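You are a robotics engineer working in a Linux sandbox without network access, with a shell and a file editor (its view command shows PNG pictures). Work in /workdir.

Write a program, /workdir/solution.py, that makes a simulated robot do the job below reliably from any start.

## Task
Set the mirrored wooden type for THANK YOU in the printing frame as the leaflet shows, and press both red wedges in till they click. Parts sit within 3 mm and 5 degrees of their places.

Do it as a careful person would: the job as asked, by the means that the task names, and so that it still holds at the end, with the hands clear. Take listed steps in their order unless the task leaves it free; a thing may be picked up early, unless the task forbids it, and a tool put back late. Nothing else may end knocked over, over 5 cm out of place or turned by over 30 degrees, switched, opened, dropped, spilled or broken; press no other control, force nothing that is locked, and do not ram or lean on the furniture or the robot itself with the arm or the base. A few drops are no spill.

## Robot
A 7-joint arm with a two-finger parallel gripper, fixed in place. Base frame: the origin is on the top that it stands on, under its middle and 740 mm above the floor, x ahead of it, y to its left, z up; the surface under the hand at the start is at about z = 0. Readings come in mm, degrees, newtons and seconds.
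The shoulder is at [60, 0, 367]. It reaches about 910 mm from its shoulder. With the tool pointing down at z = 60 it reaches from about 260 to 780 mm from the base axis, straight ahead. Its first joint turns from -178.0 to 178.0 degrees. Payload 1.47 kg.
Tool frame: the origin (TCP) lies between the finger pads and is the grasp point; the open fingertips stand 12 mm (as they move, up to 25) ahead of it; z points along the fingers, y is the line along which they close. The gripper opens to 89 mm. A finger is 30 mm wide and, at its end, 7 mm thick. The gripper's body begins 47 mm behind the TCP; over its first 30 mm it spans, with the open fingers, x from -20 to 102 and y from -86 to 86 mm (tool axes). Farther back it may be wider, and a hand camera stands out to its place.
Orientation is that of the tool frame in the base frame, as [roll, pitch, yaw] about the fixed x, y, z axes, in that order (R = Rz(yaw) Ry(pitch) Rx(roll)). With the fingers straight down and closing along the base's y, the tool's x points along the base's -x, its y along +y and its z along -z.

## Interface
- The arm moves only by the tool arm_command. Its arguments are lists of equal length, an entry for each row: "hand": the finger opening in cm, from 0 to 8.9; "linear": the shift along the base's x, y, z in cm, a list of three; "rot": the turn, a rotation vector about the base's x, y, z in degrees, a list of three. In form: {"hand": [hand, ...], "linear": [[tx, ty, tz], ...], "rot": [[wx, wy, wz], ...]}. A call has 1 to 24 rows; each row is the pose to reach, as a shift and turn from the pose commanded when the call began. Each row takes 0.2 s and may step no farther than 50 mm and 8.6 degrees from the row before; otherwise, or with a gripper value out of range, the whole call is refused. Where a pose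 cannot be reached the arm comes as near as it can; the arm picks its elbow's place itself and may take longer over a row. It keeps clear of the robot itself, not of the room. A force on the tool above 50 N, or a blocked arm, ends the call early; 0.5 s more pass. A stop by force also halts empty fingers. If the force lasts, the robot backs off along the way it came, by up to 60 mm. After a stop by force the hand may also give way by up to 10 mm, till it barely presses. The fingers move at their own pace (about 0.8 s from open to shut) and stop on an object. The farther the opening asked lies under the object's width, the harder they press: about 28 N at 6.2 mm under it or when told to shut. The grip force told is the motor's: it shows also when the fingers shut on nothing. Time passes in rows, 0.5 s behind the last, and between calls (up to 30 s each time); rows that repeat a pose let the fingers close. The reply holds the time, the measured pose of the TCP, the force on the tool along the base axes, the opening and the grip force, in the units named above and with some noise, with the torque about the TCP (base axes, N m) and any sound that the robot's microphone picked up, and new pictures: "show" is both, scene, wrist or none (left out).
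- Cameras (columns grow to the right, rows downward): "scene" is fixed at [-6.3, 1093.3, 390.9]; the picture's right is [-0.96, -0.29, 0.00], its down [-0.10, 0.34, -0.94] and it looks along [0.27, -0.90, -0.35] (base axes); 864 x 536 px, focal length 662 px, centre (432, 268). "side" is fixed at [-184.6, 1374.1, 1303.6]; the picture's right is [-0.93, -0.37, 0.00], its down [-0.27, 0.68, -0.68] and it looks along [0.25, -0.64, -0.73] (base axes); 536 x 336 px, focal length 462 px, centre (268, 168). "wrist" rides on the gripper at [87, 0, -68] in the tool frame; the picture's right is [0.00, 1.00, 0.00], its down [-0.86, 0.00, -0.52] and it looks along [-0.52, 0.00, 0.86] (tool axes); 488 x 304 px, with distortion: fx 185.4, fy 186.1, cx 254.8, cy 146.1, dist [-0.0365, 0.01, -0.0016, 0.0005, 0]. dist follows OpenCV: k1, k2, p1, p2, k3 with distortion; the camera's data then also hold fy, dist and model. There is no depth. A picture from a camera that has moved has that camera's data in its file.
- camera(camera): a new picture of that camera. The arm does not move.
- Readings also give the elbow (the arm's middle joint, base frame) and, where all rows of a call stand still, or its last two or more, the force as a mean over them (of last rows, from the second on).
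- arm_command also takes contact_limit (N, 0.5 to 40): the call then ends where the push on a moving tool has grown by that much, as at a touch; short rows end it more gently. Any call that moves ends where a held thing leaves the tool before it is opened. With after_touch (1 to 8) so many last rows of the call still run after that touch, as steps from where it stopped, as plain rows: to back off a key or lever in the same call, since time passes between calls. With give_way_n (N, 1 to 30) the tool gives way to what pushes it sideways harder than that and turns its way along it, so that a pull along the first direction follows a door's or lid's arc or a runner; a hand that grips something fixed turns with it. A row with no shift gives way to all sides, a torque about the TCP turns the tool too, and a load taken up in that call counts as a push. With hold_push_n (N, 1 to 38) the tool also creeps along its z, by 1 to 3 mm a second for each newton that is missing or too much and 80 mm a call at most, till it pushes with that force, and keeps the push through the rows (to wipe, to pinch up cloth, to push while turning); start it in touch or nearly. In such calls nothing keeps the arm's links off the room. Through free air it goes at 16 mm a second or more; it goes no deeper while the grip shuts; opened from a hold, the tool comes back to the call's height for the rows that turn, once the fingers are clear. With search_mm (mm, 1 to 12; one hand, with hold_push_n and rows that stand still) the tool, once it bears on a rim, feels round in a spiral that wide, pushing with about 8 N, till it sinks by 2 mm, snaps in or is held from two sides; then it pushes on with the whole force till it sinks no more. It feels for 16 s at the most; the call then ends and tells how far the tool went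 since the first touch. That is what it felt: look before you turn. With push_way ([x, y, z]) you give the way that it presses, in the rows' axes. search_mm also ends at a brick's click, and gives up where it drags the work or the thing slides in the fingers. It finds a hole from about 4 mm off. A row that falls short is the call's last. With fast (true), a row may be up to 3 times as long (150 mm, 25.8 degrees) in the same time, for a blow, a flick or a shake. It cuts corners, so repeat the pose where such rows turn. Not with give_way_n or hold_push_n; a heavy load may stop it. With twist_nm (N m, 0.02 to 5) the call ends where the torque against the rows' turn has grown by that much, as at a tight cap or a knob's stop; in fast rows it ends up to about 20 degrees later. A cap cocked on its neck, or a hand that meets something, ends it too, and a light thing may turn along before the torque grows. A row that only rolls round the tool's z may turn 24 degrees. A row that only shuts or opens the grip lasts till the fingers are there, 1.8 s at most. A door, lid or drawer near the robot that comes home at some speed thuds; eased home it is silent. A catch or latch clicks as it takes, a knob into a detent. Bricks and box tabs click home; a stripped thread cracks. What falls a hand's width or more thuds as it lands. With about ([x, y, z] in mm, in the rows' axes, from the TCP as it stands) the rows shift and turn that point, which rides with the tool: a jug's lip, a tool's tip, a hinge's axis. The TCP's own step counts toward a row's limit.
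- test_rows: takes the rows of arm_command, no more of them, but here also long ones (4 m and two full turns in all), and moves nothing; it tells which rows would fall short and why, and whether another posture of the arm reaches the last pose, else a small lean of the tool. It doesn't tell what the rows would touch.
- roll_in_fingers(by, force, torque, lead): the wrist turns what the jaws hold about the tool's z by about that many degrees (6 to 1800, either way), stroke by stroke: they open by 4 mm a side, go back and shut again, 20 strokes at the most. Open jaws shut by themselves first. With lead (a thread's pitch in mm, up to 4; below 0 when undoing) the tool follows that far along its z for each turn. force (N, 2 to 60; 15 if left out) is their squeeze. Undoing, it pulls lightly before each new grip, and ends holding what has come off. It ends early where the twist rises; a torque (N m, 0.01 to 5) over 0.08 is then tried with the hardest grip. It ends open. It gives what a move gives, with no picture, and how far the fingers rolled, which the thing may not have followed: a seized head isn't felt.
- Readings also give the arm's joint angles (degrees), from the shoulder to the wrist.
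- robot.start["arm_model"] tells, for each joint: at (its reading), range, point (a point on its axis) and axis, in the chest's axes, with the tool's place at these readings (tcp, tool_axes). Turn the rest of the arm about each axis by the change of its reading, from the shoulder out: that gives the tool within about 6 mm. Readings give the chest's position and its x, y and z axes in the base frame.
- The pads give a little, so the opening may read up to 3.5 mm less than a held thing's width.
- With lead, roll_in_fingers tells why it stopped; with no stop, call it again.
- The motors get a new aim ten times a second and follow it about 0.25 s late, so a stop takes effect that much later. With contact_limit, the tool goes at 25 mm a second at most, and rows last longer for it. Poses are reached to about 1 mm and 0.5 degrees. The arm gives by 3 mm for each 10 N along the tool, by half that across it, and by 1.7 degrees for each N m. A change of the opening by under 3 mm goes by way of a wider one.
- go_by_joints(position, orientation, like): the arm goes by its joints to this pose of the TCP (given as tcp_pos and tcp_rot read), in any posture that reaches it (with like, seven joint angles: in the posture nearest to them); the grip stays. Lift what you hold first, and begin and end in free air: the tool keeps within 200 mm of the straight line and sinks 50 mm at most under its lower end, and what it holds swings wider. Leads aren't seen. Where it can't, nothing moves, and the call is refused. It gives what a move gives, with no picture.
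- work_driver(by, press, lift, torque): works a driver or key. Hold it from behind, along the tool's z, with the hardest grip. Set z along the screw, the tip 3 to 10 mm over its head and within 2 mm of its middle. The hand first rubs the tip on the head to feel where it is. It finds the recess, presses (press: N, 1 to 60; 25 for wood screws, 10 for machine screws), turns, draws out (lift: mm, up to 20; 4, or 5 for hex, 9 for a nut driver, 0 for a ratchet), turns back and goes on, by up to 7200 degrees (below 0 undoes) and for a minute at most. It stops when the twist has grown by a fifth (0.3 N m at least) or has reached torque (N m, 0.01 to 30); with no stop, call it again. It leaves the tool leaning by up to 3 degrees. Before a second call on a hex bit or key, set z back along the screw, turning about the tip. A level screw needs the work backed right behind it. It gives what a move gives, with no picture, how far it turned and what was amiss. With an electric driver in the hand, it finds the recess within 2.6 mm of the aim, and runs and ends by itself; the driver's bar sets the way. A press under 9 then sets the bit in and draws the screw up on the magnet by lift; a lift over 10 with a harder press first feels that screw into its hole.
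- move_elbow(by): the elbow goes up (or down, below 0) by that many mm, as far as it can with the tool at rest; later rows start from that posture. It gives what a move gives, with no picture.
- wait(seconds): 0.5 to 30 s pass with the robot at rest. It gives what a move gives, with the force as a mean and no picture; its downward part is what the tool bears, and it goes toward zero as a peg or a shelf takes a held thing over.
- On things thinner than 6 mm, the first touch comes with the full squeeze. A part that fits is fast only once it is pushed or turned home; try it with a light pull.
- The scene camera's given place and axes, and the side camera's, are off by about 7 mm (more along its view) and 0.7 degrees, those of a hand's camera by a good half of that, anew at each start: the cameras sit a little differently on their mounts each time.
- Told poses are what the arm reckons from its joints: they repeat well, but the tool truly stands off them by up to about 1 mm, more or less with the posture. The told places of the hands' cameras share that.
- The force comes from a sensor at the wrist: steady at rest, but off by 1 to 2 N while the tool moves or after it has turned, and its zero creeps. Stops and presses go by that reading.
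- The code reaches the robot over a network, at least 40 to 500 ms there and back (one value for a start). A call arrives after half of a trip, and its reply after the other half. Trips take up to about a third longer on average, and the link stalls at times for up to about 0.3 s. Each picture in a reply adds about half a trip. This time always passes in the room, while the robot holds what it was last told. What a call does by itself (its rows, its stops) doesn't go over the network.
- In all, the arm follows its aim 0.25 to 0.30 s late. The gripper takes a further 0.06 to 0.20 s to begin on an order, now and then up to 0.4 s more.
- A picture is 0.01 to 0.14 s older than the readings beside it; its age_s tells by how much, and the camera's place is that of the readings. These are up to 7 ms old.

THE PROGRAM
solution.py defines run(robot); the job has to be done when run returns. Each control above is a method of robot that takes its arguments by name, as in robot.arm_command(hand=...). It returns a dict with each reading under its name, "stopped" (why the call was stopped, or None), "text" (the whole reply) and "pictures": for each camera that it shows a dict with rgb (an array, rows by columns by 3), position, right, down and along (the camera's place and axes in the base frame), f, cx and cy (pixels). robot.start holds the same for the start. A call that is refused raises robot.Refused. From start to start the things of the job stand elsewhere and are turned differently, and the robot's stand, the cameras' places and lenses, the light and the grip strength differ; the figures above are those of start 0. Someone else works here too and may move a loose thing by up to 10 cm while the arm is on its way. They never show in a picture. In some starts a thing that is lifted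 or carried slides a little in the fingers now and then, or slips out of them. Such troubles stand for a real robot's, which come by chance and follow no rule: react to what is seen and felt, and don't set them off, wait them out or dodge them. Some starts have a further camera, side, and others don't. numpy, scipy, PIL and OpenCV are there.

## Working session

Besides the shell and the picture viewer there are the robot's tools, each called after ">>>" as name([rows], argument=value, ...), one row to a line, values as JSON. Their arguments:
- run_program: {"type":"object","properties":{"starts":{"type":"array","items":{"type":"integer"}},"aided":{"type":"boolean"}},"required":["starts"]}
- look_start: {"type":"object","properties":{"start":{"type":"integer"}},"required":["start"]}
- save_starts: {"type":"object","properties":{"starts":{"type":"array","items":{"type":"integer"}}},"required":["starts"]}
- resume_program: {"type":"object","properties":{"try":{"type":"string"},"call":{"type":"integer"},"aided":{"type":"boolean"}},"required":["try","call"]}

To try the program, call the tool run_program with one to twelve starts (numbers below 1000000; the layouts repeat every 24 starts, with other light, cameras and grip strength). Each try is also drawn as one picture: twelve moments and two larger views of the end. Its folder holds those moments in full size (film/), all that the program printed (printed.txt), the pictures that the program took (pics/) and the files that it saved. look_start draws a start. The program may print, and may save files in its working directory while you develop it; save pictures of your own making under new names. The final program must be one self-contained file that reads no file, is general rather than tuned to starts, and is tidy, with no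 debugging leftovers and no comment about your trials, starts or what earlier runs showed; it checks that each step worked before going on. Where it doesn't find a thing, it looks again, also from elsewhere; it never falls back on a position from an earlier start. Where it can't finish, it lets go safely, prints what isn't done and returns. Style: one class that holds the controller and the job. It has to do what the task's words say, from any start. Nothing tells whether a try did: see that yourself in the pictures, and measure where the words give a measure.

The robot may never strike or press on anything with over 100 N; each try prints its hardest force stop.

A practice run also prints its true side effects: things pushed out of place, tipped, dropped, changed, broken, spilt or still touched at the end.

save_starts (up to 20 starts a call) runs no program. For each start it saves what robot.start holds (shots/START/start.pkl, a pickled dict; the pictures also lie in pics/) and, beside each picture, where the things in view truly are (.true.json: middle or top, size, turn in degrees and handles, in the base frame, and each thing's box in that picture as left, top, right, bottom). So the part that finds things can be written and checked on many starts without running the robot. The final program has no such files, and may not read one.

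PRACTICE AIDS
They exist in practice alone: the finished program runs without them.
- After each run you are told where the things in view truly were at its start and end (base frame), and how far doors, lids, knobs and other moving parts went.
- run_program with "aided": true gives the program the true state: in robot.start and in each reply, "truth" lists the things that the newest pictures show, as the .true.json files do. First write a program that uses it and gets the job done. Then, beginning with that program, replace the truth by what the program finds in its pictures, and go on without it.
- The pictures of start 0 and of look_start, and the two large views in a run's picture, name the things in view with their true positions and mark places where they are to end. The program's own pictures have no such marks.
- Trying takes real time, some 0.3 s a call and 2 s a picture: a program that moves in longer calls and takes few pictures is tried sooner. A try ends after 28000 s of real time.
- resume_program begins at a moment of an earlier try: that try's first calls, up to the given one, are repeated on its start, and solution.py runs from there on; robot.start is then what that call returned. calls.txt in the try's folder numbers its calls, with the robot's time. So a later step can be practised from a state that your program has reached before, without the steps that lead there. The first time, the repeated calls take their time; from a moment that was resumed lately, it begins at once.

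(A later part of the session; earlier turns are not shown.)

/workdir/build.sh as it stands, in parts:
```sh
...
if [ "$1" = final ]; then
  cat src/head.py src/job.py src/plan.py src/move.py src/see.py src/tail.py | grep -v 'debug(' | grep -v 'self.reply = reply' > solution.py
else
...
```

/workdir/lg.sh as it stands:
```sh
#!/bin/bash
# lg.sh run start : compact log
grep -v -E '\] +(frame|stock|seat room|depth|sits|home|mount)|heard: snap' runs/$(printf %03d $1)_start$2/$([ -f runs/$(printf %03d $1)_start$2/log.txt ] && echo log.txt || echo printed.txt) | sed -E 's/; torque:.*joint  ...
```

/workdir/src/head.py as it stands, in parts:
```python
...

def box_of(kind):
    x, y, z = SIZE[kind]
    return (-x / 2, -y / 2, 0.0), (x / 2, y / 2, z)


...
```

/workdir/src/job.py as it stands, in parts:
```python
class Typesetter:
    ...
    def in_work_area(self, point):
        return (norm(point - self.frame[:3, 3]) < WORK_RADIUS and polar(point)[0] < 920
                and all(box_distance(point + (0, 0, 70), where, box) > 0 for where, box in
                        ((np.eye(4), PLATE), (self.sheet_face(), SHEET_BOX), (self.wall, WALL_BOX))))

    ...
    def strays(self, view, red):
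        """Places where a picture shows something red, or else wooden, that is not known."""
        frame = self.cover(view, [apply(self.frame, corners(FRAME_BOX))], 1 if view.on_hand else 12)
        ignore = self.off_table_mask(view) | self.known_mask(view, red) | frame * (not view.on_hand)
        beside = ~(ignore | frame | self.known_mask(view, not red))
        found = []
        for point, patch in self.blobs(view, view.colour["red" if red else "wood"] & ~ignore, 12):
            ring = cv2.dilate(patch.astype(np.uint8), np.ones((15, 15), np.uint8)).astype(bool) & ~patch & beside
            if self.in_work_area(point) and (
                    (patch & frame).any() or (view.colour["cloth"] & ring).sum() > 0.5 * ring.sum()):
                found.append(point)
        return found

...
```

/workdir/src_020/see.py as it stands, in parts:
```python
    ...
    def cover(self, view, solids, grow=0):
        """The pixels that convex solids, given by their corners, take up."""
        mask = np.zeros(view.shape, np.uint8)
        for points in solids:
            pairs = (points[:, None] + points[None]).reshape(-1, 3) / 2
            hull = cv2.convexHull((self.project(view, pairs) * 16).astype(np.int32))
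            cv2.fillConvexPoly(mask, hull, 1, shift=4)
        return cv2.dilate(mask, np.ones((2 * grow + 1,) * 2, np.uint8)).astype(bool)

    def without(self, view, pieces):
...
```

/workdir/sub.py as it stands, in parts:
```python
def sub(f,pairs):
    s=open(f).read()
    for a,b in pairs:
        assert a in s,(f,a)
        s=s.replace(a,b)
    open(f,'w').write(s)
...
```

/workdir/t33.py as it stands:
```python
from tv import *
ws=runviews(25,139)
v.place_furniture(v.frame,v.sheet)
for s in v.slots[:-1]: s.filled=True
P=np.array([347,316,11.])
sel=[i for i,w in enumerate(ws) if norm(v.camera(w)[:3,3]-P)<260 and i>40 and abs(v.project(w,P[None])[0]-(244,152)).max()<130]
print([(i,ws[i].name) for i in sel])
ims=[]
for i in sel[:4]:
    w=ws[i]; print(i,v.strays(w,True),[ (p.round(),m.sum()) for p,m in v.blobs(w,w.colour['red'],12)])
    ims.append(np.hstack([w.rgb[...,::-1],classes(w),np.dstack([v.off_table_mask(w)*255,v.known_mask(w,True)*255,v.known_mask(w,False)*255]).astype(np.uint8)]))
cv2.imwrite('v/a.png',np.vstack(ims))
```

```bash
cd /workdir && python3 - <<'EOF'
from sub import *
sub('src/job.py',[
('''            ring = cv2.dilate(patch.astype(np.uint8), np.ones((15, 15), np.uint8)).astype(bool) & ~patch & beside
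            if self.in_work_area(point) and (
                    (patch & frame).any() or (view.colour["cloth"] & ring).sum() > 0.5 * ring.sum()):
''','''            # Unlike the table's wooden edge, a block has the green top all round it.
            ring = grown(patch, 11) & ~grown(patch, 4) & beside
            if self.in_work_area(point) and (
                    red or (patch & frame).any() or (view.colour["cloth"] & ring).sum() > 0.5 * ring.sum()):
'''),
])
sub('src/see.py',[
('        return cv2.dilate(mask, np.ones((2 * grow + 1,) * 2, np.uint8)).astype(bool)\n','        return grown(mask, grow)\n'),
])
sub('src/head.py',[
('''def box_of(kind):''','''def grown(mask, pixels):
    return cv2.dilate(mask.astype(np.uint8), np.ones((2 * pixels + 1,) * 2, np.uint8)).astype(bool)


def box_of(kind):'''),
])
EOF
./build.sh; python3 t33.py | tail -2 | cut -c1-80
```

```text
1591 solution.py
44 [array([342.55, 316.97,  12.  ])] [(array([343., 317.,  12.]), np.int64(694))
45 [array([343.57, 316.75,  12.  ])] [(array([344., 317.,  12.]), np.int64(491))
```

>>> run_program(starts=[139,145,146,147,148,149,150,152,153,154,155,157])

```text
start 139: the program ran to its end; ended at 485 s after 285 calls; force stops 0; side effects: none; picture: runs/026_start139/film.png
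truly, at the start (base frame, mm): letter t block middle [419.0, 255.0, 12.0], turned -162.0 degrees; letter h block middle [336.0, 63.0, 12.0], turned 30.0 degrees; letter a block middle [112.0, 411.0, 12.0], turned -45.0 degrees; letter n block middle [216.0, 58.0, 12.0], turned -93.0 degrees; letter k block middle [412.0, 426.0, 12.0], turned -31.0 degrees; letter y block middle [263.0, 435.0, 12.0], turned 150.0 degrees; letter o block middle [283.0, 714.0, 12.0], turned 147.0 degrees; letter u block middle [320.0, 558.0, 12.0], turned 160.0 degrees; diamond block middle [413.0, -52.0, 12.0], turned 138.0 degrees; locking wedge middle [355.0, 146.0, 11.0], turned -121.0 degrees; locking wedge middle [347.0, 316.0, 11.0], turned 173.0 degrees; printing frame middle [245.0, 280.0, 9.0], turned -90.0 degrees; letter e block middle [248.0, 595.0, 12.0], turned -94.0 degrees
truly, at the end (base frame, mm): letter t block middle [279.0, 204.0, 20.0], turned -90.0 degrees; letter h block middle [278.0, 236.0, 20.0], turned 90.0 degrees; letter a block middle [278.0, 269.0, 20.0], turned -90.0 degrees; letter n block middle [279.0, 304.0, 20.0], turned -90.0 degrees; letter k block middle [279.0, 337.0, 20.0], turned -90.0 degrees; letter y block middle [211.0, 206.0, 20.0], turned -90.0 degrees; letter o block middle [212.0, 241.0, 20.0], turned 90.0 degrees; letter u block middle [212.0, 274.0, 20.0], turned -90.0 degrees; diamond block middle [212.0, 321.0, 20.0], turned -90.0 degrees; locking wedge middle [279.0, 362.0, 19.0], turned -90.0 degrees; locking wedge middle [212.0, 362.0, 19.0], turned 90.0 degrees; printing frame middle [245.0, 280.0, 9.0], turned -90.0 degrees; printing leaflet middle [567.0, 262.0, 133.0], turned -89.0 degrees; letter e block middle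 [248.0, 595.0, 12.0], turned -94.0 degrees; letter l block middle [250.0, -35.0, 12.0], turned -84.0 degrees
THANK YOU is set and both wedges have clicked.

start 145: the program ran to its end; ended at 398 s after 257 calls; force stops 0; side effects: none; picture: runs/026_start145/film.png
truly, at the start (base frame, mm): letter t block middle [610.0, 304.0, 12.0], turned -18.0 degrees; letter h block middle [597.0, 210.0, 12.0], turned 36.0 degrees; letter a block middle [147.0, 528.0, 12.0], turned -160.0 degrees; letter n block middle [449.0, 369.0, 12.0], turned 134.0 degrees; letter k block middle [273.0, 319.0, 12.0], turned 27.0 degrees; letter y block middle [719.0, 398.0, 12.0], turned -47.0 degrees; letter o block middle [141.0, 340.0, 12.0], turned 127.0 degrees; letter u block middle [316.0, 81.0, 12.0], turned 152.0 degrees; diamond block middle [703.0, 314.0, 12.0], turned -9.0 degrees; locking wedge middle [555.0, 418.0, 11.0], turned -10.0 degrees; locking wedge middle [357.0, 361.0, 11.0], turned -18.0 degrees; letter e block middle [105.0, 248.0, 12.0], turned -4.0 degrees; printing leaflet middle [500.0, 580.0, 133.0], turned -1.0 degrees; printing frame middle [420.0, 245.0, 9.0], turned 0.0 degrees
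truly, at the end (base frame, mm): letter t block middle [496.0, 279.0, 20.0], turned 0.0 degrees; letter h block middle [464.0, 279.0, 20.0], turned 0.0 degrees; letter a block middle [431.0, 278.0, 20.0], turned 0.0 degrees; letter n block middle [396.0, 278.0, 20.0], turned 180.0 degrees; letter k block middle [362.0, 279.0, 20.0], turned 0.0 degrees; letter y block middle [494.0, 212.0, 20.0], turned 0.0 degrees; letter o block middle [459.0, 212.0, 20.0], turned 0.0 degrees; letter u block middle [425.0, 211.0, 20.0], turned 0.0 degrees; diamond block middle [377.0, 212.0, 20.0], turned 0.0 degrees; locking wedge middle [338.0, 278.0, 19.0], turned 0.0 degrees; locking wedge middle [338.0, 211.0, 19.0], turned 0.0 degrees; printing frame middle [420.0, 245.0, 9.0], turned 0.0 degrees; letter l block middle [735.0, 250.0, 12.0], turned 6.0 degrees; printing leaflet middle [500.0, 580.0, 133.0], turned -1.0 degrees; letter e block middle [105.0, 248.0, 12.0], turned -4.0 degrees
THANK YOU is set and both wedges have clicked.

start 146: the program ran to its end; ended at 594 s after 407 calls; force stops 0; side effects: none; picture: runs/026_start146/film.png
truly, at the start (base frame, mm): letter t block middle [136.0, 787.0, 12.0], turned -108.0 degrees; letter h block middle [422.0, 129.0, 12.0], turned 65.0 degrees; letter a block middle [273.0, 616.0, 12.0], turned 118.0 degrees; letter n block middle [311.0, 440.0, 12.0], turned -86.0 degrees; letter k block middle [-14.0, 526.0, 12.0], turned -102.0 degrees; letter y block middle [221.0, 106.0, 12.0], turned 28.0 degrees; letter o block middle [165.0, 575.0, 12.0], turned -176.0 degrees; letter u block middle [-15.0, 681.0, 12.0], turned -29.0 degrees; diamond block middle [288.0, 299.0, 12.0], turned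 -21.0 degrees; locking wedge middle [251.0, 548.0, 11.0], turned -161.0 degrees; locking wedge middle [51.0, 523.0, 11.0], turned 60.0 degrees; printing frame middle [145.0, 380.0, 9.0], turned -90.0 degrees
truly, at the end (base frame, mm): letter t block middle [179.0, 304.0, 20.0], turned -90.0 degrees; letter h block middle [179.0, 336.0, 20.0], turned 90.0 degrees; letter a block middle [179.0, 369.0, 20.0], turned -90.0 degrees; letter n block middle [179.0, 404.0, 20.0], turned -90.0 degrees; letter k block middle [179.0, 437.0, 20.0], turned -90.0 degrees; letter y block middle [111.0, 306.0, 20.0], turned -90.0 degrees; letter o block middle [111.0, 341.0, 20.0], turned -90.0 degrees; letter u block middle [112.0, 374.0, 20.0], turned -90.0 degrees; diamond block middle [112.0, 421.0, 20.0], turned 90.0 degrees; locking wedge middle [112.0, 462.0, 19.0], turned -90.0 degrees; locking wedge middle [179.0, 462.0, 19.0], turned 90.0 degrees; printing frame middle [145.0, 380.0, 9.0], turned -90.0 degrees; letter e block middle [148.0, 695.0, 12.0], turned -94.0 degrees; printing leaflet middle [494.0, 477.0, 133.0], turned -87.0 degrees; letter l block middle [150.0, 65.0, 12.0], turned -84.0 degrees
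wedge: the fingers did not close on the piece.
wedge: the piece slipped out of the fingers.
THANK YOU is set and both wedges have clicked.

start 147: the program ran to its end; ended at 394 s after 281 calls; force stops 0; side effects: none; picture: runs/026_start147/film.png
truly, at the start (base frame, mm): letter t block middle [219.0, 661.0, 12.0], turned 105.0 degrees; letter h block middle [246.0, 399.0, 12.0], turned -136.0 degrees; letter a block middle [193.0, 594.0, 12.0], turned -66.0 degrees; letter n block middle [-16.0, 514.0, 12.0], turned -70.0 degrees; letter k block middle [75.0, 602.0, 12.0], turned 75.0 degrees; letter y block middle [244.0, 143.0, 12.0], turned -176.0 degrees; letter o block middle [289.0, 722.0, 12.0], turned -91.0 degrees; letter u block middle [237.0, 470.0, 12.0], turned -162.0 degrees; diamond block middle [134.0, 251.0, 12.0], turned -73.0 degrees; locking wedge middle [250.0, 309.0, 11.0], turned 104.0 degrees; locking wedge middle [199.0, 255.0, 11.0], turned 155.0 degrees; printing leaflet middle [413.0, 427.0, 133.0], turned -87.0 degrees
truly, at the end (base frame, mm): letter t block middle [129.0, 354.0, 20.0], turned -90.0 degrees; letter h block middle [129.0, 386.0, 20.0], turned -90.0 degrees; letter a block middle [128.0, 419.0, 20.0], turned -90.0 degrees; letter n block middle [129.0, 454.0, 20.0], turned -90.0 degrees; letter k block middle [129.0, 487.0, 20.0], turned -90.0 degrees; letter y block middle [62.0, 356.0, 20.0], turned -90.0 degrees; letter o block middle [62.0, 391.0, 20.0], turned -90.0 degrees; letter u block middle [62.0, 424.0, 20.0], turned -90.0 degrees; diamond block middle [62.0, 471.0, 20.0], turned -90.0 degrees; locking wedge middle [129.0, 512.0, 19.0], turned 90.0 degrees;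 locking wedge middle [62.0, 512.0, 19.0], turned -90.0 degrees; printing frame middle [95.0, 430.0, 9.0], turned -90.0 degrees; printing leaflet middle [413.0, 427.0, 133.0], turned -87.0 degrees; letter e block middle [98.0, 745.0, 12.0], turned -94.0 degrees; letter l block middle [100.0, 115.0, 12.0], turned -84.0 degrees
THANK YOU is set and both wedges have clicked.

start 148: the program ran to its end; ended at 377 s after 245 calls; force stops 0; side effects: none; picture: runs/026_start148/film.png
truly, at the start (base frame, mm): letter t block middle [411.0, 384.0, 12.0], turned 160.0 degrees; letter h block middle [515.0, 109.0, 12.0], turned -52.0 degrees; letter a block middle [441.0, 540.0, 12.0], turned 101.0 degrees; letter n block middle [451.0, 73.0, 12.0], turned 148.0 degrees; letter k block middle [624.0, 369.0, 12.0], turned 174.0 degrees; letter y block middle [413.0, 18.0, 12.0], turned 9.0 degrees; letter o block middle [795.0, 290.0, 12.0], turned 89.0 degrees; letter u block middle [556.0, 151.0, 12.0], turned -128.0 degrees; diamond block middle [334.0, -98.0, 12.0], turned -76.0 degrees; locking wedge middle [583.0, 314.0, 11.0], turned 64.0 degrees; locking wedge middle [312.0, 140.0, 11.0], turned -123.0 degrees; printing frame middle [442.0, 237.0, 9.0], turned -135.0 degrees; letter l block middle [223.0, 11.0, 12.0], turned -129.0 degrees; letter e block middle [667.0, 457.0, 12.0], turned -139.0 degrees
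truly, at the end (base frame, mm): letter t block middle [412.0, 159.0, 20.0], turned -135.0 degrees; letter h block middle [434.0, 182.0, 20.0], turned 45.0 degrees; letter a block middle [458.0, 206.0, 20.0], turned -135.0 degrees; letter n block middle [482.0, 230.0, 20.0], turned -135.0 degrees; letter k block middle [506.0, 254.0, 20.0], turned -135.0 degrees; letter y block middle [366.0, 208.0, 20.0], turned -135.0 degrees; letter o block middle [391.0, 233.0, 20.0], turned 45.0 degrees; letter u block middle [415.0, 256.0, 20.0], turned -135.0 degrees; diamond block middle [448.0, 290.0, 20.0], turned 45.0 degrees; locking wedge middle [477.0, 319.0, 19.0], turned 45.0 degrees; locking wedge middle [524.0, 271.0, 19.0], turned -135.0 degrees; printing frame middle [442.0, 237.0, 9.0], turned -135.0 degrees; printing leaflet middle [682.0, 13.0, 133.0], turned -138.0 degrees; letter e block middle [667.0, 457.0, 12.0], turned -139.0 degrees; letter l block middle [223.0, 11.0, 12.0], turned -129.0 degrees
THANK YOU is set and both wedges have clicked.

start 149: the program ran to its end; ended at 411 s after 210 calls; force stops 0; side effects: none; picture: runs/026_start149/film.png
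truly, at the start (base frame, mm): letter t block middle [466.0, -36.0, 12.0], turned 165.0 degrees; letter h block middle [530.0, -5.0, 12.0], turned -9.0 degrees; letter a block middle [734.0, 203.0, 12.0], turned 67.0 degrees; letter n block middle [458.0, -138.0, 12.0], turned -133.0 degrees; letter k block middle [620.0, 43.0, 12.0], turned 47.0 degrees; letter y block middle [397.0, -186.0, 12.0], turned 163.0 degrees; letter o block middle [393.0, 236.0, 12.0], turned -71.0 degrees; letter u block middle [567.0, 79.0, 12.0], turned 139.0 degrees; diamond block middle [276.0, -197.0, 12.0], turned 36.0 degrees; locking wedge middle [281.0, -87.0, 11.0], turned 135.0 degrees; locking wedge middle [263.0, -312.0, 11.0], turned 66.0 degrees; letter e block middle [596.0, 245.0, 12.0], turned -139.0 degrees; printing frame middle [371.0, 25.0, 9.0], turned -135.0 degrees
truly, at the end (base frame, mm): letter t block middle [341.0, -52.0, 20.0], turned -135.0 degrees; letter h block middle [364.0, -30.0, 20.0], turned 45.0 degrees; letter a block middle [387.0, -7.0, 20.0], turned -135.0 degrees; letter n block middle [412.0, 18.0, 20.0], turned 45.0 degrees; letter k block middle [435.0, 42.0, 20.0], turned -135.0 degrees; letter y block middle [295.0, -4.0, 20.0], turned -135.0 degrees; letter o block middle [320.0, 21.0, 20.0], turned -135.0 degrees; letter u block middle [343.0, 44.0, 20.0], turned -135.0 degrees; diamond block middle [377.0, 78.0, 20.0], turned 45.0 degrees; locking wedge middle [453.0, 59.0, 19.0], turned -135.0 degrees; locking wedge middle [406.0, 107.0, 19.0], turned -135.0 degrees; printing frame middle [371.0, 25.0, 9.0], turned -135.0 degrees; printing leaflet middle [597.0, -227.0, 133.0], turned -140.0 degrees; letter e block middle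 [596.0, 245.0, 12.0], turned -139.0 degrees; letter l block middle [152.0, -202.0, 12.0], turned -129.0 degrees
THANK YOU is set and both wedges have clicked.

start 150: the program ran to its end; ended at 365 s after 220 calls; force stops 0; side effects: none; picture: runs/026_start150/film.png
truly, at the start (base frame, mm): letter t block middle [142.0, 533.0, 12.0], turned 85.0 degrees; letter h block middle [323.0, 93.0, 12.0], turned 162.0 degrees; letter a block middle [300.0, 564.0, 12.0], turned 65.0 degrees; letter n block middle [313.0, 165.0, 12.0], turned 148.0 degrees; letter k block middle [409.0, 590.0, 12.0], turned 157.0 degrees; letter y block middle [434.0, 218.0, 12.0], turned 30.0 degrees; letter o block middle [287.0, 499.0, 12.0], turned -88.0 degrees; letter u block middle [457.0, 480.0, 12.0], turned 122.0 degrees; diamond block middle [338.0, 6.0, 12.0], turned 43.0 degrees; locking wedge middle [354.0, 459.0, 11.0], turned 169.0 degrees; locking wedge middle [389.0, 384.0, 11.0], turned 44.0 degrees; printing leaflet middle [605.0, 284.0, 133.0], turned -89.0 degrees; letter l block middle [250.0, 15.0, 12.0], turned -84.0 degrees; printing frame middle [245.0, 330.0, 9.0], turned -90.0 degrees
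truly, at the end (base frame, mm): letter t block middle [278.0, 254.0, 20.0], turned -90.0 degrees; letter h block middle [278.0, 286.0, 20.0], turned -90.0 degrees; letter a block middle [278.0, 319.0, 20.0], turned -90.0 degrees; letter n block middle [278.0, 354.0, 20.0], turned -90.0 degrees; letter k block middle [278.0, 387.0, 20.0], turned -90.0 degrees; letter y block middle [212.0, 256.0, 20.0], turned -90.0 degrees; letter o block middle [212.0, 290.0, 20.0], turned -90.0 degrees; letter u block middle [212.0, 324.0, 20.0], turned -90.0 degrees; diamond block middle [212.0, 371.0, 20.0], turned 90.0 degrees; locking wedge middle [211.0, 412.0, 19.0], turned 90.0 degrees; locking wedge middle [278.0, 412.0, 19.0], turned 90.0 degrees; printing frame middle [245.0, 330.0, 9.0], turned -90.0 degrees; letter e block middle [248.0, 645.0, 12.0], turned -94.0 degrees; printing leaflet middle [605.0, 284.0, 133.0], turned -89.0 degrees; letter l block middle [250.0, 15.0, 12.0], turned -84.0 degrees
THANK YOU is set and both wedges have clicked.

start 152: the program ran to its end; ended at 330 s after 225 calls; force stops 0; side effects: none; picture: runs/026_start152/film.png
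truly, at the start (base frame, mm): letter t block middle [282.0, 519.0, 12.0], turned 116.0 degrees; letter h block middle [298.0, 178.0, 12.0], turned -49.0 degrees; letter a block middle [205.0, 553.0, 12.0], turned 58.0 degrees; letter n block middle [-30.0, 337.0, 12.0], turned 66.0 degrees; letter k block middle [75.0, 613.0, 12.0], turned -63.0 degrees; letter y block middle [232.0, 293.0, 12.0], turned 153.0 degrees; letter o block middle [230.0, 726.0, 12.0], turned -72.0 degrees; letter u block middle [216.0, 640.0, 12.0], turned 9.0 degrees; diamond block middle [246.0, 447.0, 12.0], turned 12.0 degrees; locking wedge middle [281.0, 364.0, 11.0], turned -172.0 degrees; locking wedge middle [162.0, 626.0, 11.0], turned 51.0 degrees; printing leaflet middle [443.0, 499.0, 133.0], turned -92.0 degrees; printing frame middle [95.0, 430.0, 9.0], turned -90.0 degrees; letter l block middle [100.0, 115.0, 12.0], turned -84.0 degrees
truly, at the end (base frame, mm): letter t block middle [128.0, 354.0, 20.0], turned -90.0 degrees; letter h block middle [129.0, 386.0, 20.0], turned -90.0 degrees; letter a block middle [129.0, 419.0, 20.0], turned -90.0 degrees; letter n block middle [129.0, 454.0, 20.0], turned 90.0 degrees; letter k block middle [129.0, 487.0, 20.0], turned -90.0 degrees; letter y block middle [62.0, 356.0, 20.0], turned -90.0 degrees; letter o block middle [62.0, 391.0, 20.0], turned -90.0 degrees; letter u block middle [62.0, 424.0, 20.0], turned -90.0 degrees; diamond block middle [62.0, 472.0, 20.0], turned 90.0 degrees; locking wedge middle [62.0, 512.0, 19.0], turned 90.0 degrees; locking wedge middle [129.0, 512.0, 19.0], turned 90.0 degrees; printing frame middle [95.0, 430.0, 9.0], turned -90.0 degrees; letter e block middle [98.0, 745.0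, 12.0], turned -94.0 degrees; printing leaflet middle [443.0, 499.0, 133.0], turned -92.0 degrees; letter l block middle [100.0, 115.0, 12.0], turned -84.0 degrees
THANK YOU is set and both wedges have clicked.

start 153: the program ran to its end; ended at 444 s after 322 calls; force stops 0; side effects: none; picture: runs/026_start153/film.png
truly, at the start (base frame, mm): letter t block middle [92.0, 722.0, 12.0], turned 1.0 degrees; letter h block middle [95.0, 372.0, 12.0], turned -176.0 degrees; letter a block middle [181.0, 770.0, 12.0], turned 160.0 degrees; letter n block middle [24.0, 350.0, 12.0], turned -91.0 degrees; letter k block middle [222.0, 508.0, 12.0], turned 74.0 degrees; letter y block middle [319.0, 298.0, 12.0], turned -165.0 degrees; letter o block middle [285.0, 434.0, 12.0], turned 69.0 degrees; letter u block middle [274.0, 676.0, 12.0], turned -170.0 degrees; diamond block middle [136.0, 280.0, 12.0], turned 29.0 degrees; locking wedge middle [-28.0, 580.0, 11.0], turned -154.0 degrees; locking wedge middle [-15.0, 661.0, 11.0], turned -82.0 degrees; letter l block middle [100.0, 215.0, 12.0], turned -84.0 degrees; printing leaflet middle [438.0, 561.0, 133.0], turned -86.0 degrees
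truly, at the end (base frame, mm): letter t block middle [129.0, 454.0, 20.0], turned -90.0 degrees; letter h block middle [129.0, 486.0, 20.0], turned -90.0 degrees; letter a block middle [129.0, 519.0, 20.0], turned -90.0 degrees; letter n block middle [129.0, 554.0, 20.0], turned -90.0 degrees; letter k block middle [129.0, 587.0, 20.0], turned -90.0 degrees; letter y block middle [62.0, 456.0, 20.0], turned -90.0 degrees; letter o block middle [62.0, 491.0, 20.0], turned 90.0 degrees; letter u block middle [62.0, 524.0, 20.0], turned -90.0 degrees; diamond block middle [62.0, 572.0, 20.0], turned 90.0 degrees; locking wedge middle [129.0, 612.0, 19.0], turned 90.0 degrees; locking wedge middle [62.0, 612.0, 19.0], turned -90.0 degrees; printing frame middle [95.0, 530.0, 9.0], turned -90.0 degrees; letter e block middle [98.0, 845.0, 12.0], turned -94.0 degrees; printing leaflet middle [438.0, 561.0, 133.0], turned -86.0 degrees; letter l block middle [100.0, 215.0, 12.0], turned -84.0 degrees
H: the fingers did not close on the piece.
THANK YOU is set and both wedges have clicked.

start 154: the program ran to its end; ended at 397 s after 234 calls; force stops 0; side effects: none; picture: runs/026_start154/film.png
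truly, at the start (base frame, mm): letter t block middle [245.0, 575.0, 12.0], turned -131.0 degrees; letter h block middle [296.0, 242.0, 12.0], turned -164.0 degrees; letter a block middle [231.0, 641.0, 12.0], turned -155.0 degrees; letter n block middle [371.0, 366.0, 12.0], turned -167.0 degrees; letter k block middle [354.0, 615.0, 12.0], turned -19.0 degrees; letter y block middle [195.0, 212.0, 12.0], turned 46.0 degrees; letter o block middle [87.0, 628.0, 12.0], turned -52.0 degrees; letter u block middle [390.0, 687.0, 12.0], turned 48.0 degrees; diamond block middle [362.0, 458.0, 12.0], turned 114.0 degrees; locking wedge middle [411.0, 553.0, 11.0], turned -157.0 degrees; locking wedge middle [86.0, 430.0, 11.0], turned -149.0 degrees; printing frame middle [245.0, 430.0, 9.0], turned -90.0 degrees; letter l block middle [250.0, 115.0, 12.0], turned -84.0 degrees; printing leaflet middle [566.0, 426.0, 133.0], turned -90.0 degrees
truly, at the end (base frame, mm): letter t block middle [279.0, 354.0, 20.0], turned -90.0 degrees; letter h block middle [278.0, 386.0, 20.0], turned -90.0 degrees; letter a block middle [278.0, 419.0, 20.0], turned -90.0 degrees; letter n block middle [278.0, 454.0, 20.0], turned -90.0 degrees; letter k block middle [278.0, 487.0, 20.0], turned -90.0 degrees; letter y block middle [212.0, 356.0, 20.0], turned -90.0 degrees; letter o block middle [212.0, 391.0, 20.0], turned -90.0 degrees; letter u block middle [212.0, 424.0, 20.0], turned -90.0 degrees; diamond block middle [212.0, 471.0, 20.0], turned 90.0 degrees; locking wedge middle [212.0, 512.0, 19.0], turned 90.0 degrees; locking wedge middle [279.0, 512.0, 19.0], turned -90.0 degrees; printing frame middle [245.0, 430.0, 9.0], turned -90.0 degrees; printing leaflet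 middle [566.0, 426.0, 133.0], turned -90.0 degrees; letter e block middle [248.0, 745.0, 12.0], turned -94.0 degrees; letter l block middle [250.0, 115.0, 12.0], turned -84.0 degrees
N: the fingers did not close on the piece.
THANK YOU is set and both wedges have clicked.

start 155: the program ran to its end; ended at 360 s after 247 calls; force stops 0; side effects: none; picture: runs/026_start155/film.png
truly, at the start (base frame, mm): letter t block middle [574.0, 209.0, 12.0], turned -179.0 degrees; letter h block middle [363.0, -301.0, 12.0], turned -78.0 degrees; letter a block middle [545.0, 375.0, 12.0], turned -76.0 degrees; letter n block middle [537.0, 22.0, 12.0], turned 169.0 degrees; letter k block middle [464.0, 283.0, 12.0], turned -135.0 degrees; letter y block middle [251.0, 121.0, 12.0], turned 100.0 degrees; letter o block middle [756.0, 283.0, 12.0], turned -159.0 degrees; letter u block middle [632.0, 387.0, 12.0], turned -94.0 degrees; diamond block middle [284.0, -60.0, 12.0], turned -113.0 degrees; locking wedge middle [691.0, 240.0, 11.0], turned 10.0 degrees; locking wedge middle [360.0, -132.0, 11.0], turned -165.0 degrees
truly, at the end (base frame, mm): letter t block middle [412.0, 18.0, 20.0], turned -135.0 degrees; letter h block middle [434.0, 41.0, 20.0], turned 45.0 degrees; letter a block middle [458.0, 64.0, 20.0], turned -135.0 degrees; letter n block middle [482.0, 89.0, 20.0], turned -135.0 degrees; letter k block middle [506.0, 112.0, 20.0], turned -135.0 degrees; letter y block middle [366.0, 67.0, 20.0], turned -135.0 degrees; letter o block middle [391.0, 91.0, 20.0], turned -135.0 degrees; letter u block middle [414.0, 115.0, 20.0], turned -135.0 degrees; diamond block middle [448.0, 148.0, 20.0], turned -135.0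 degrees; locking wedge middle [477.0, 177.0, 19.0], turned 45.0 degrees; locking wedge middle [524.0, 130.0, 19.0], turned -135.0 degrees; printing frame middle [442.0, 95.0, 9.0], turned -135.0 degrees; printing leaflet middle [722.0, -46.0, 133.0], turned -133.0 degrees; letter e block middle [667.0, 316.0, 12.0], turned -139.0 degrees; letter l block middle [223.0, -131.0, 12.0], turned -129.0 degrees
N: the fingers did not close on the piece.
THANK YOU is set and both wedges have clicked.

start 157: the program ran to its end; ended at 467 s after 313 calls; force stops 0; side effects: none; picture: runs/026_start157/film.png
truly, at the start (base frame, mm): letter t block middle [474.0, 324.0, 12.0], turned 6.0 degrees; letter h block middle [374.0, -45.0, 12.0], turned 8.0 degrees; letter a block middle [562.0, 172.0, 12.0], turned 94.0 degrees; letter n block middle [303.0, 3.0, 12.0], turned -16.0 degrees; letter k block middle [715.0, 227.0, 12.0], turned 167.0 degrees; letter y block middle [207.0, 275.0, 12.0], turned 27.0 degrees; letter o block middle [653.0, 188.0, 12.0], turned 165.0 degrees; letter u block middle [586.0, 320.0, 12.0], turned 47.0 degrees; diamond block middle [326.0, -146.0, 12.0], turned 88.0 degrees; locking wedge middle [522.0, 97.0, 11.0], turned 51.0 degrees; locking wedge middle [262.0, 210.0, 11.0], turned -30.0 degrees; printing frame middle [371.0, 166.0, 9.0], turned -135.0 degrees; printing leaflet middle [621.0, -56.0, 133.0], turned -137.0 degrees; letter e block middle [596.0, 387.0, 12.0], turned -139.0 degrees
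truly, at the end (base frame, mm): letter t block middle [342.0, 89.0, 20.0], turned -135.0 degrees; letter h block middle [364.0, 111.0, 20.0], turned 45.0 degrees; letter a block middle [388.0, 135.0, 20.0], turned -135.0 degrees; letter n block middle [412.0, 159.0, 20.0], turned 45.0 degrees; letter k block middle [436.0, 183.0, 20.0], turned -135.0 degrees; letter y block middle [295.0, 137.0, 20.0], turned -135.0 degrees; letter o block middle [320.0, 162.0, 20.0], turned -135.0 degrees; letter u block middle [344.0, 185.0, 20.0], turned -135.0 degrees; diamond block middle [377.0, 219.0, 20.0], turned -135.0 degrees; locking wedge middle [406.0, 248.0, 19.0], turned 45.0 degrees; locking wedge middle [453.0, 201.0, 19.0], turned -135.0 degrees; printing frame middle [371.0, 166.0, 9.0], turned -135.0 degrees; printing leaflet middle [621.0, -56.0, 133.0], turned -137.0 degrees; letter e block middle [596.0, 387.0, 12.0], turned -139.0 degrees; letter l block middle [152.0, -60.0, 12.0], turned -129.0 degrees
T: the piece slipped out of the fingers.
A: the piece slipped out of the fingers.
Y: the piece slipped out of the fingers.
THANK YOU is set and both wedges have clicked.
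```

```bash
cd /workdir; ./lg.sh 26 146 170 | awk -F'[][]' '$2>=330' | grep -v search; for s in 153 154 155; do echo == $s; ./lg.sh 26 $s 120 | grep -v search | grep -B1 -A1 "did not close"; done; echo; grep -h -c "  test" runs/026*/log.txt | tr '\n' ' '; grep -h cpu runs/026*/log.txt | tr '\n' ' '
```

```text
[336] pick wedge [ 51. 523.7 10.5] 60.68 tilt 0.00 1.00 open 55.00 twist 29.76 z [ 0. 0. -100.] stage False
[346] grip [-0.8 -0.1 1. ] [-0. -0. 0.3] 0.96 (0, 0, 0)
[377] examined wedge [247.2 547.4 12. ] views 48 4 -> [250.7 548.6 10.9] up [ -0.1 0.2 100. ] yaw 19.09 q 1.11 1
[383] pick wedge [250.7 548.6 10.5] 19.09 tilt 0.00 1.11 open 55.00 twist -127.47 z [ 0. 0. -100.] stage False
[389] wedge: the fingers did not close on the piece.
[408] examined wedge [172.5 598.2 12. ] views 56 4 -> [170.7 597.4 10.6] up [ 0.3 -0.3 100. ] yaw -159.18 q 1.00 2
[416] pick wedge [170.7 597.4 10.5] -159.18 tilt 0.00 1.00 open 55.00 twist 57.89 z [ 0. 0. -100.] stage False
[426] !! t: 425.5; tcp_pos: [112.3, 455.5, 81.7]; tcp_rot: [179.7, -0.2, 87.5]; force: [-0.4, 0.0, 0.2] J: [72.0, 25.6, 10.5, 130.7, -11.8, 24.3, 4.7]; stopped in row 11:
[426] wedge: the piece slipped out of the fingers.
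[447] examined wedge [122.1 504.8 12. ] views 64 4 -> [123.6 503.4 8.8] up [-100. -0.6 0.2] yaw -115.42 q 0.91 3
[458] pick wedge [123.6 503.4 8.8] -115.42 tilt 89.88 0.91 open 49.00 twist 2.83 z [ -0.6 0.1 -100. ] stage [-1. -0. -0.]
[467] put down [ 52.8 550.8 7.5] twist 0.00 z [ -0. 0.2 -100. ] tilt 90.00
[473] down 1.39 [0.3 0.1 0.3]
[499] examined wedge [ 53.8 541.6 12. ] views 72 4 -> [ 53.4 540.6 8.7] up [99.9 0.2 -5.1] yaw 76.88 q 1.15 4
[511] pick wedge [ 53.4 540.6 8.7] 76.88 tilt 92.92 1.15 open 65.00 twist 14.26 z [ 18.3 79.9 -57.4] stage [0. 0. 1.]
[519] put down [-31.2 533.7 0.3] twist 0.00 z [ 8.4 -49.2 -86.7] tilt 8.00
[528] down -0.22 [-0.1 -0.1 0.8]
[544] straighten [62.7, 35.4, 43.3, 122.7, -41.1, 37.3, -99.7]
[550] -> [75.9, -16.9, 1.4, 127.3, 0.4, 69.5, -128.5]
[562] examined wedge [-30.1 531.4 12. ] views 80 4 -> [-30.5 533.3 10.8] up [ -0.7 0.3 100. ] yaw 99.98 q 1.04 5
[571] pick wedge [-30.5 533.3 10.5] 99.98 tilt 0.00 1.04 open 55.00 twist -0.34 z [ 0. 0. -100.] stage False
[580] grip [-0.8 -0. 0.6] [ 0. 0.1 -0.1] 0.96 (0, 0, 0)
[592] THANK YOU is set and both wedges have clicked.
[594] cpu 52.06 views 83
== 153
[77] pick H [ 94.4 372.1 11.5] 3.80 tilt 0.00 0.95 open 56.00 twist 80.69 z [ 0. 0. -100.] stage False
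[83] H: the fingers did not close on the piece.
[86] pick H [178.5 388.5 11.5] 4.61 tilt 0.00 0.94 open 50.00 twist 68.24 z [ 0. 0. -100.] stage False
== 154
[119] pick N [369.6 365.6 11.5] 12.84 tilt 0.00 0.93 open 56.00 twist 36.86 z [ 0. 0. -100.] stage False
[126] N: the fingers did not close on the piece.
[133] pick N [345.4 316.7 11.5] 9.40 tilt 0.00 0.92 open 56.00 twist 38.53 z [ 0. 0. -100.] stage False
== 155
[110] pick N [537.2 22.1 11.5] 168.60 tilt 0.00 0.91 open 56.00 twist 14.04 z [ 0. 0. -100.] stage False
[116] N: the fingers did not close on the piece.
[119] pick N [512.6 -34.9 11.5] 167.59 tilt 0.00 0.94 open 56.00 twist 8.00 z [ 0. 0. -100.] stage False

0 0 0 0 0 0 0 0 0 0 0 0 [484] cpu 25.41 views 52 [398] cpu 19.48 views 43 [594] cpu 52.06 views 83 [394] cpu 23.46 views 51 [377] cpu 17.85 views 43 [411] cpu 17.67 views 38 [365] cpu 20.40 views 40 [330] cpu 16.73 views 40 [444] cpu 28.86 views 56 [397] cpu 19.64 views 42 [360] cpu 19.55 views 45 [467] cpu 34.54 views 58 
```

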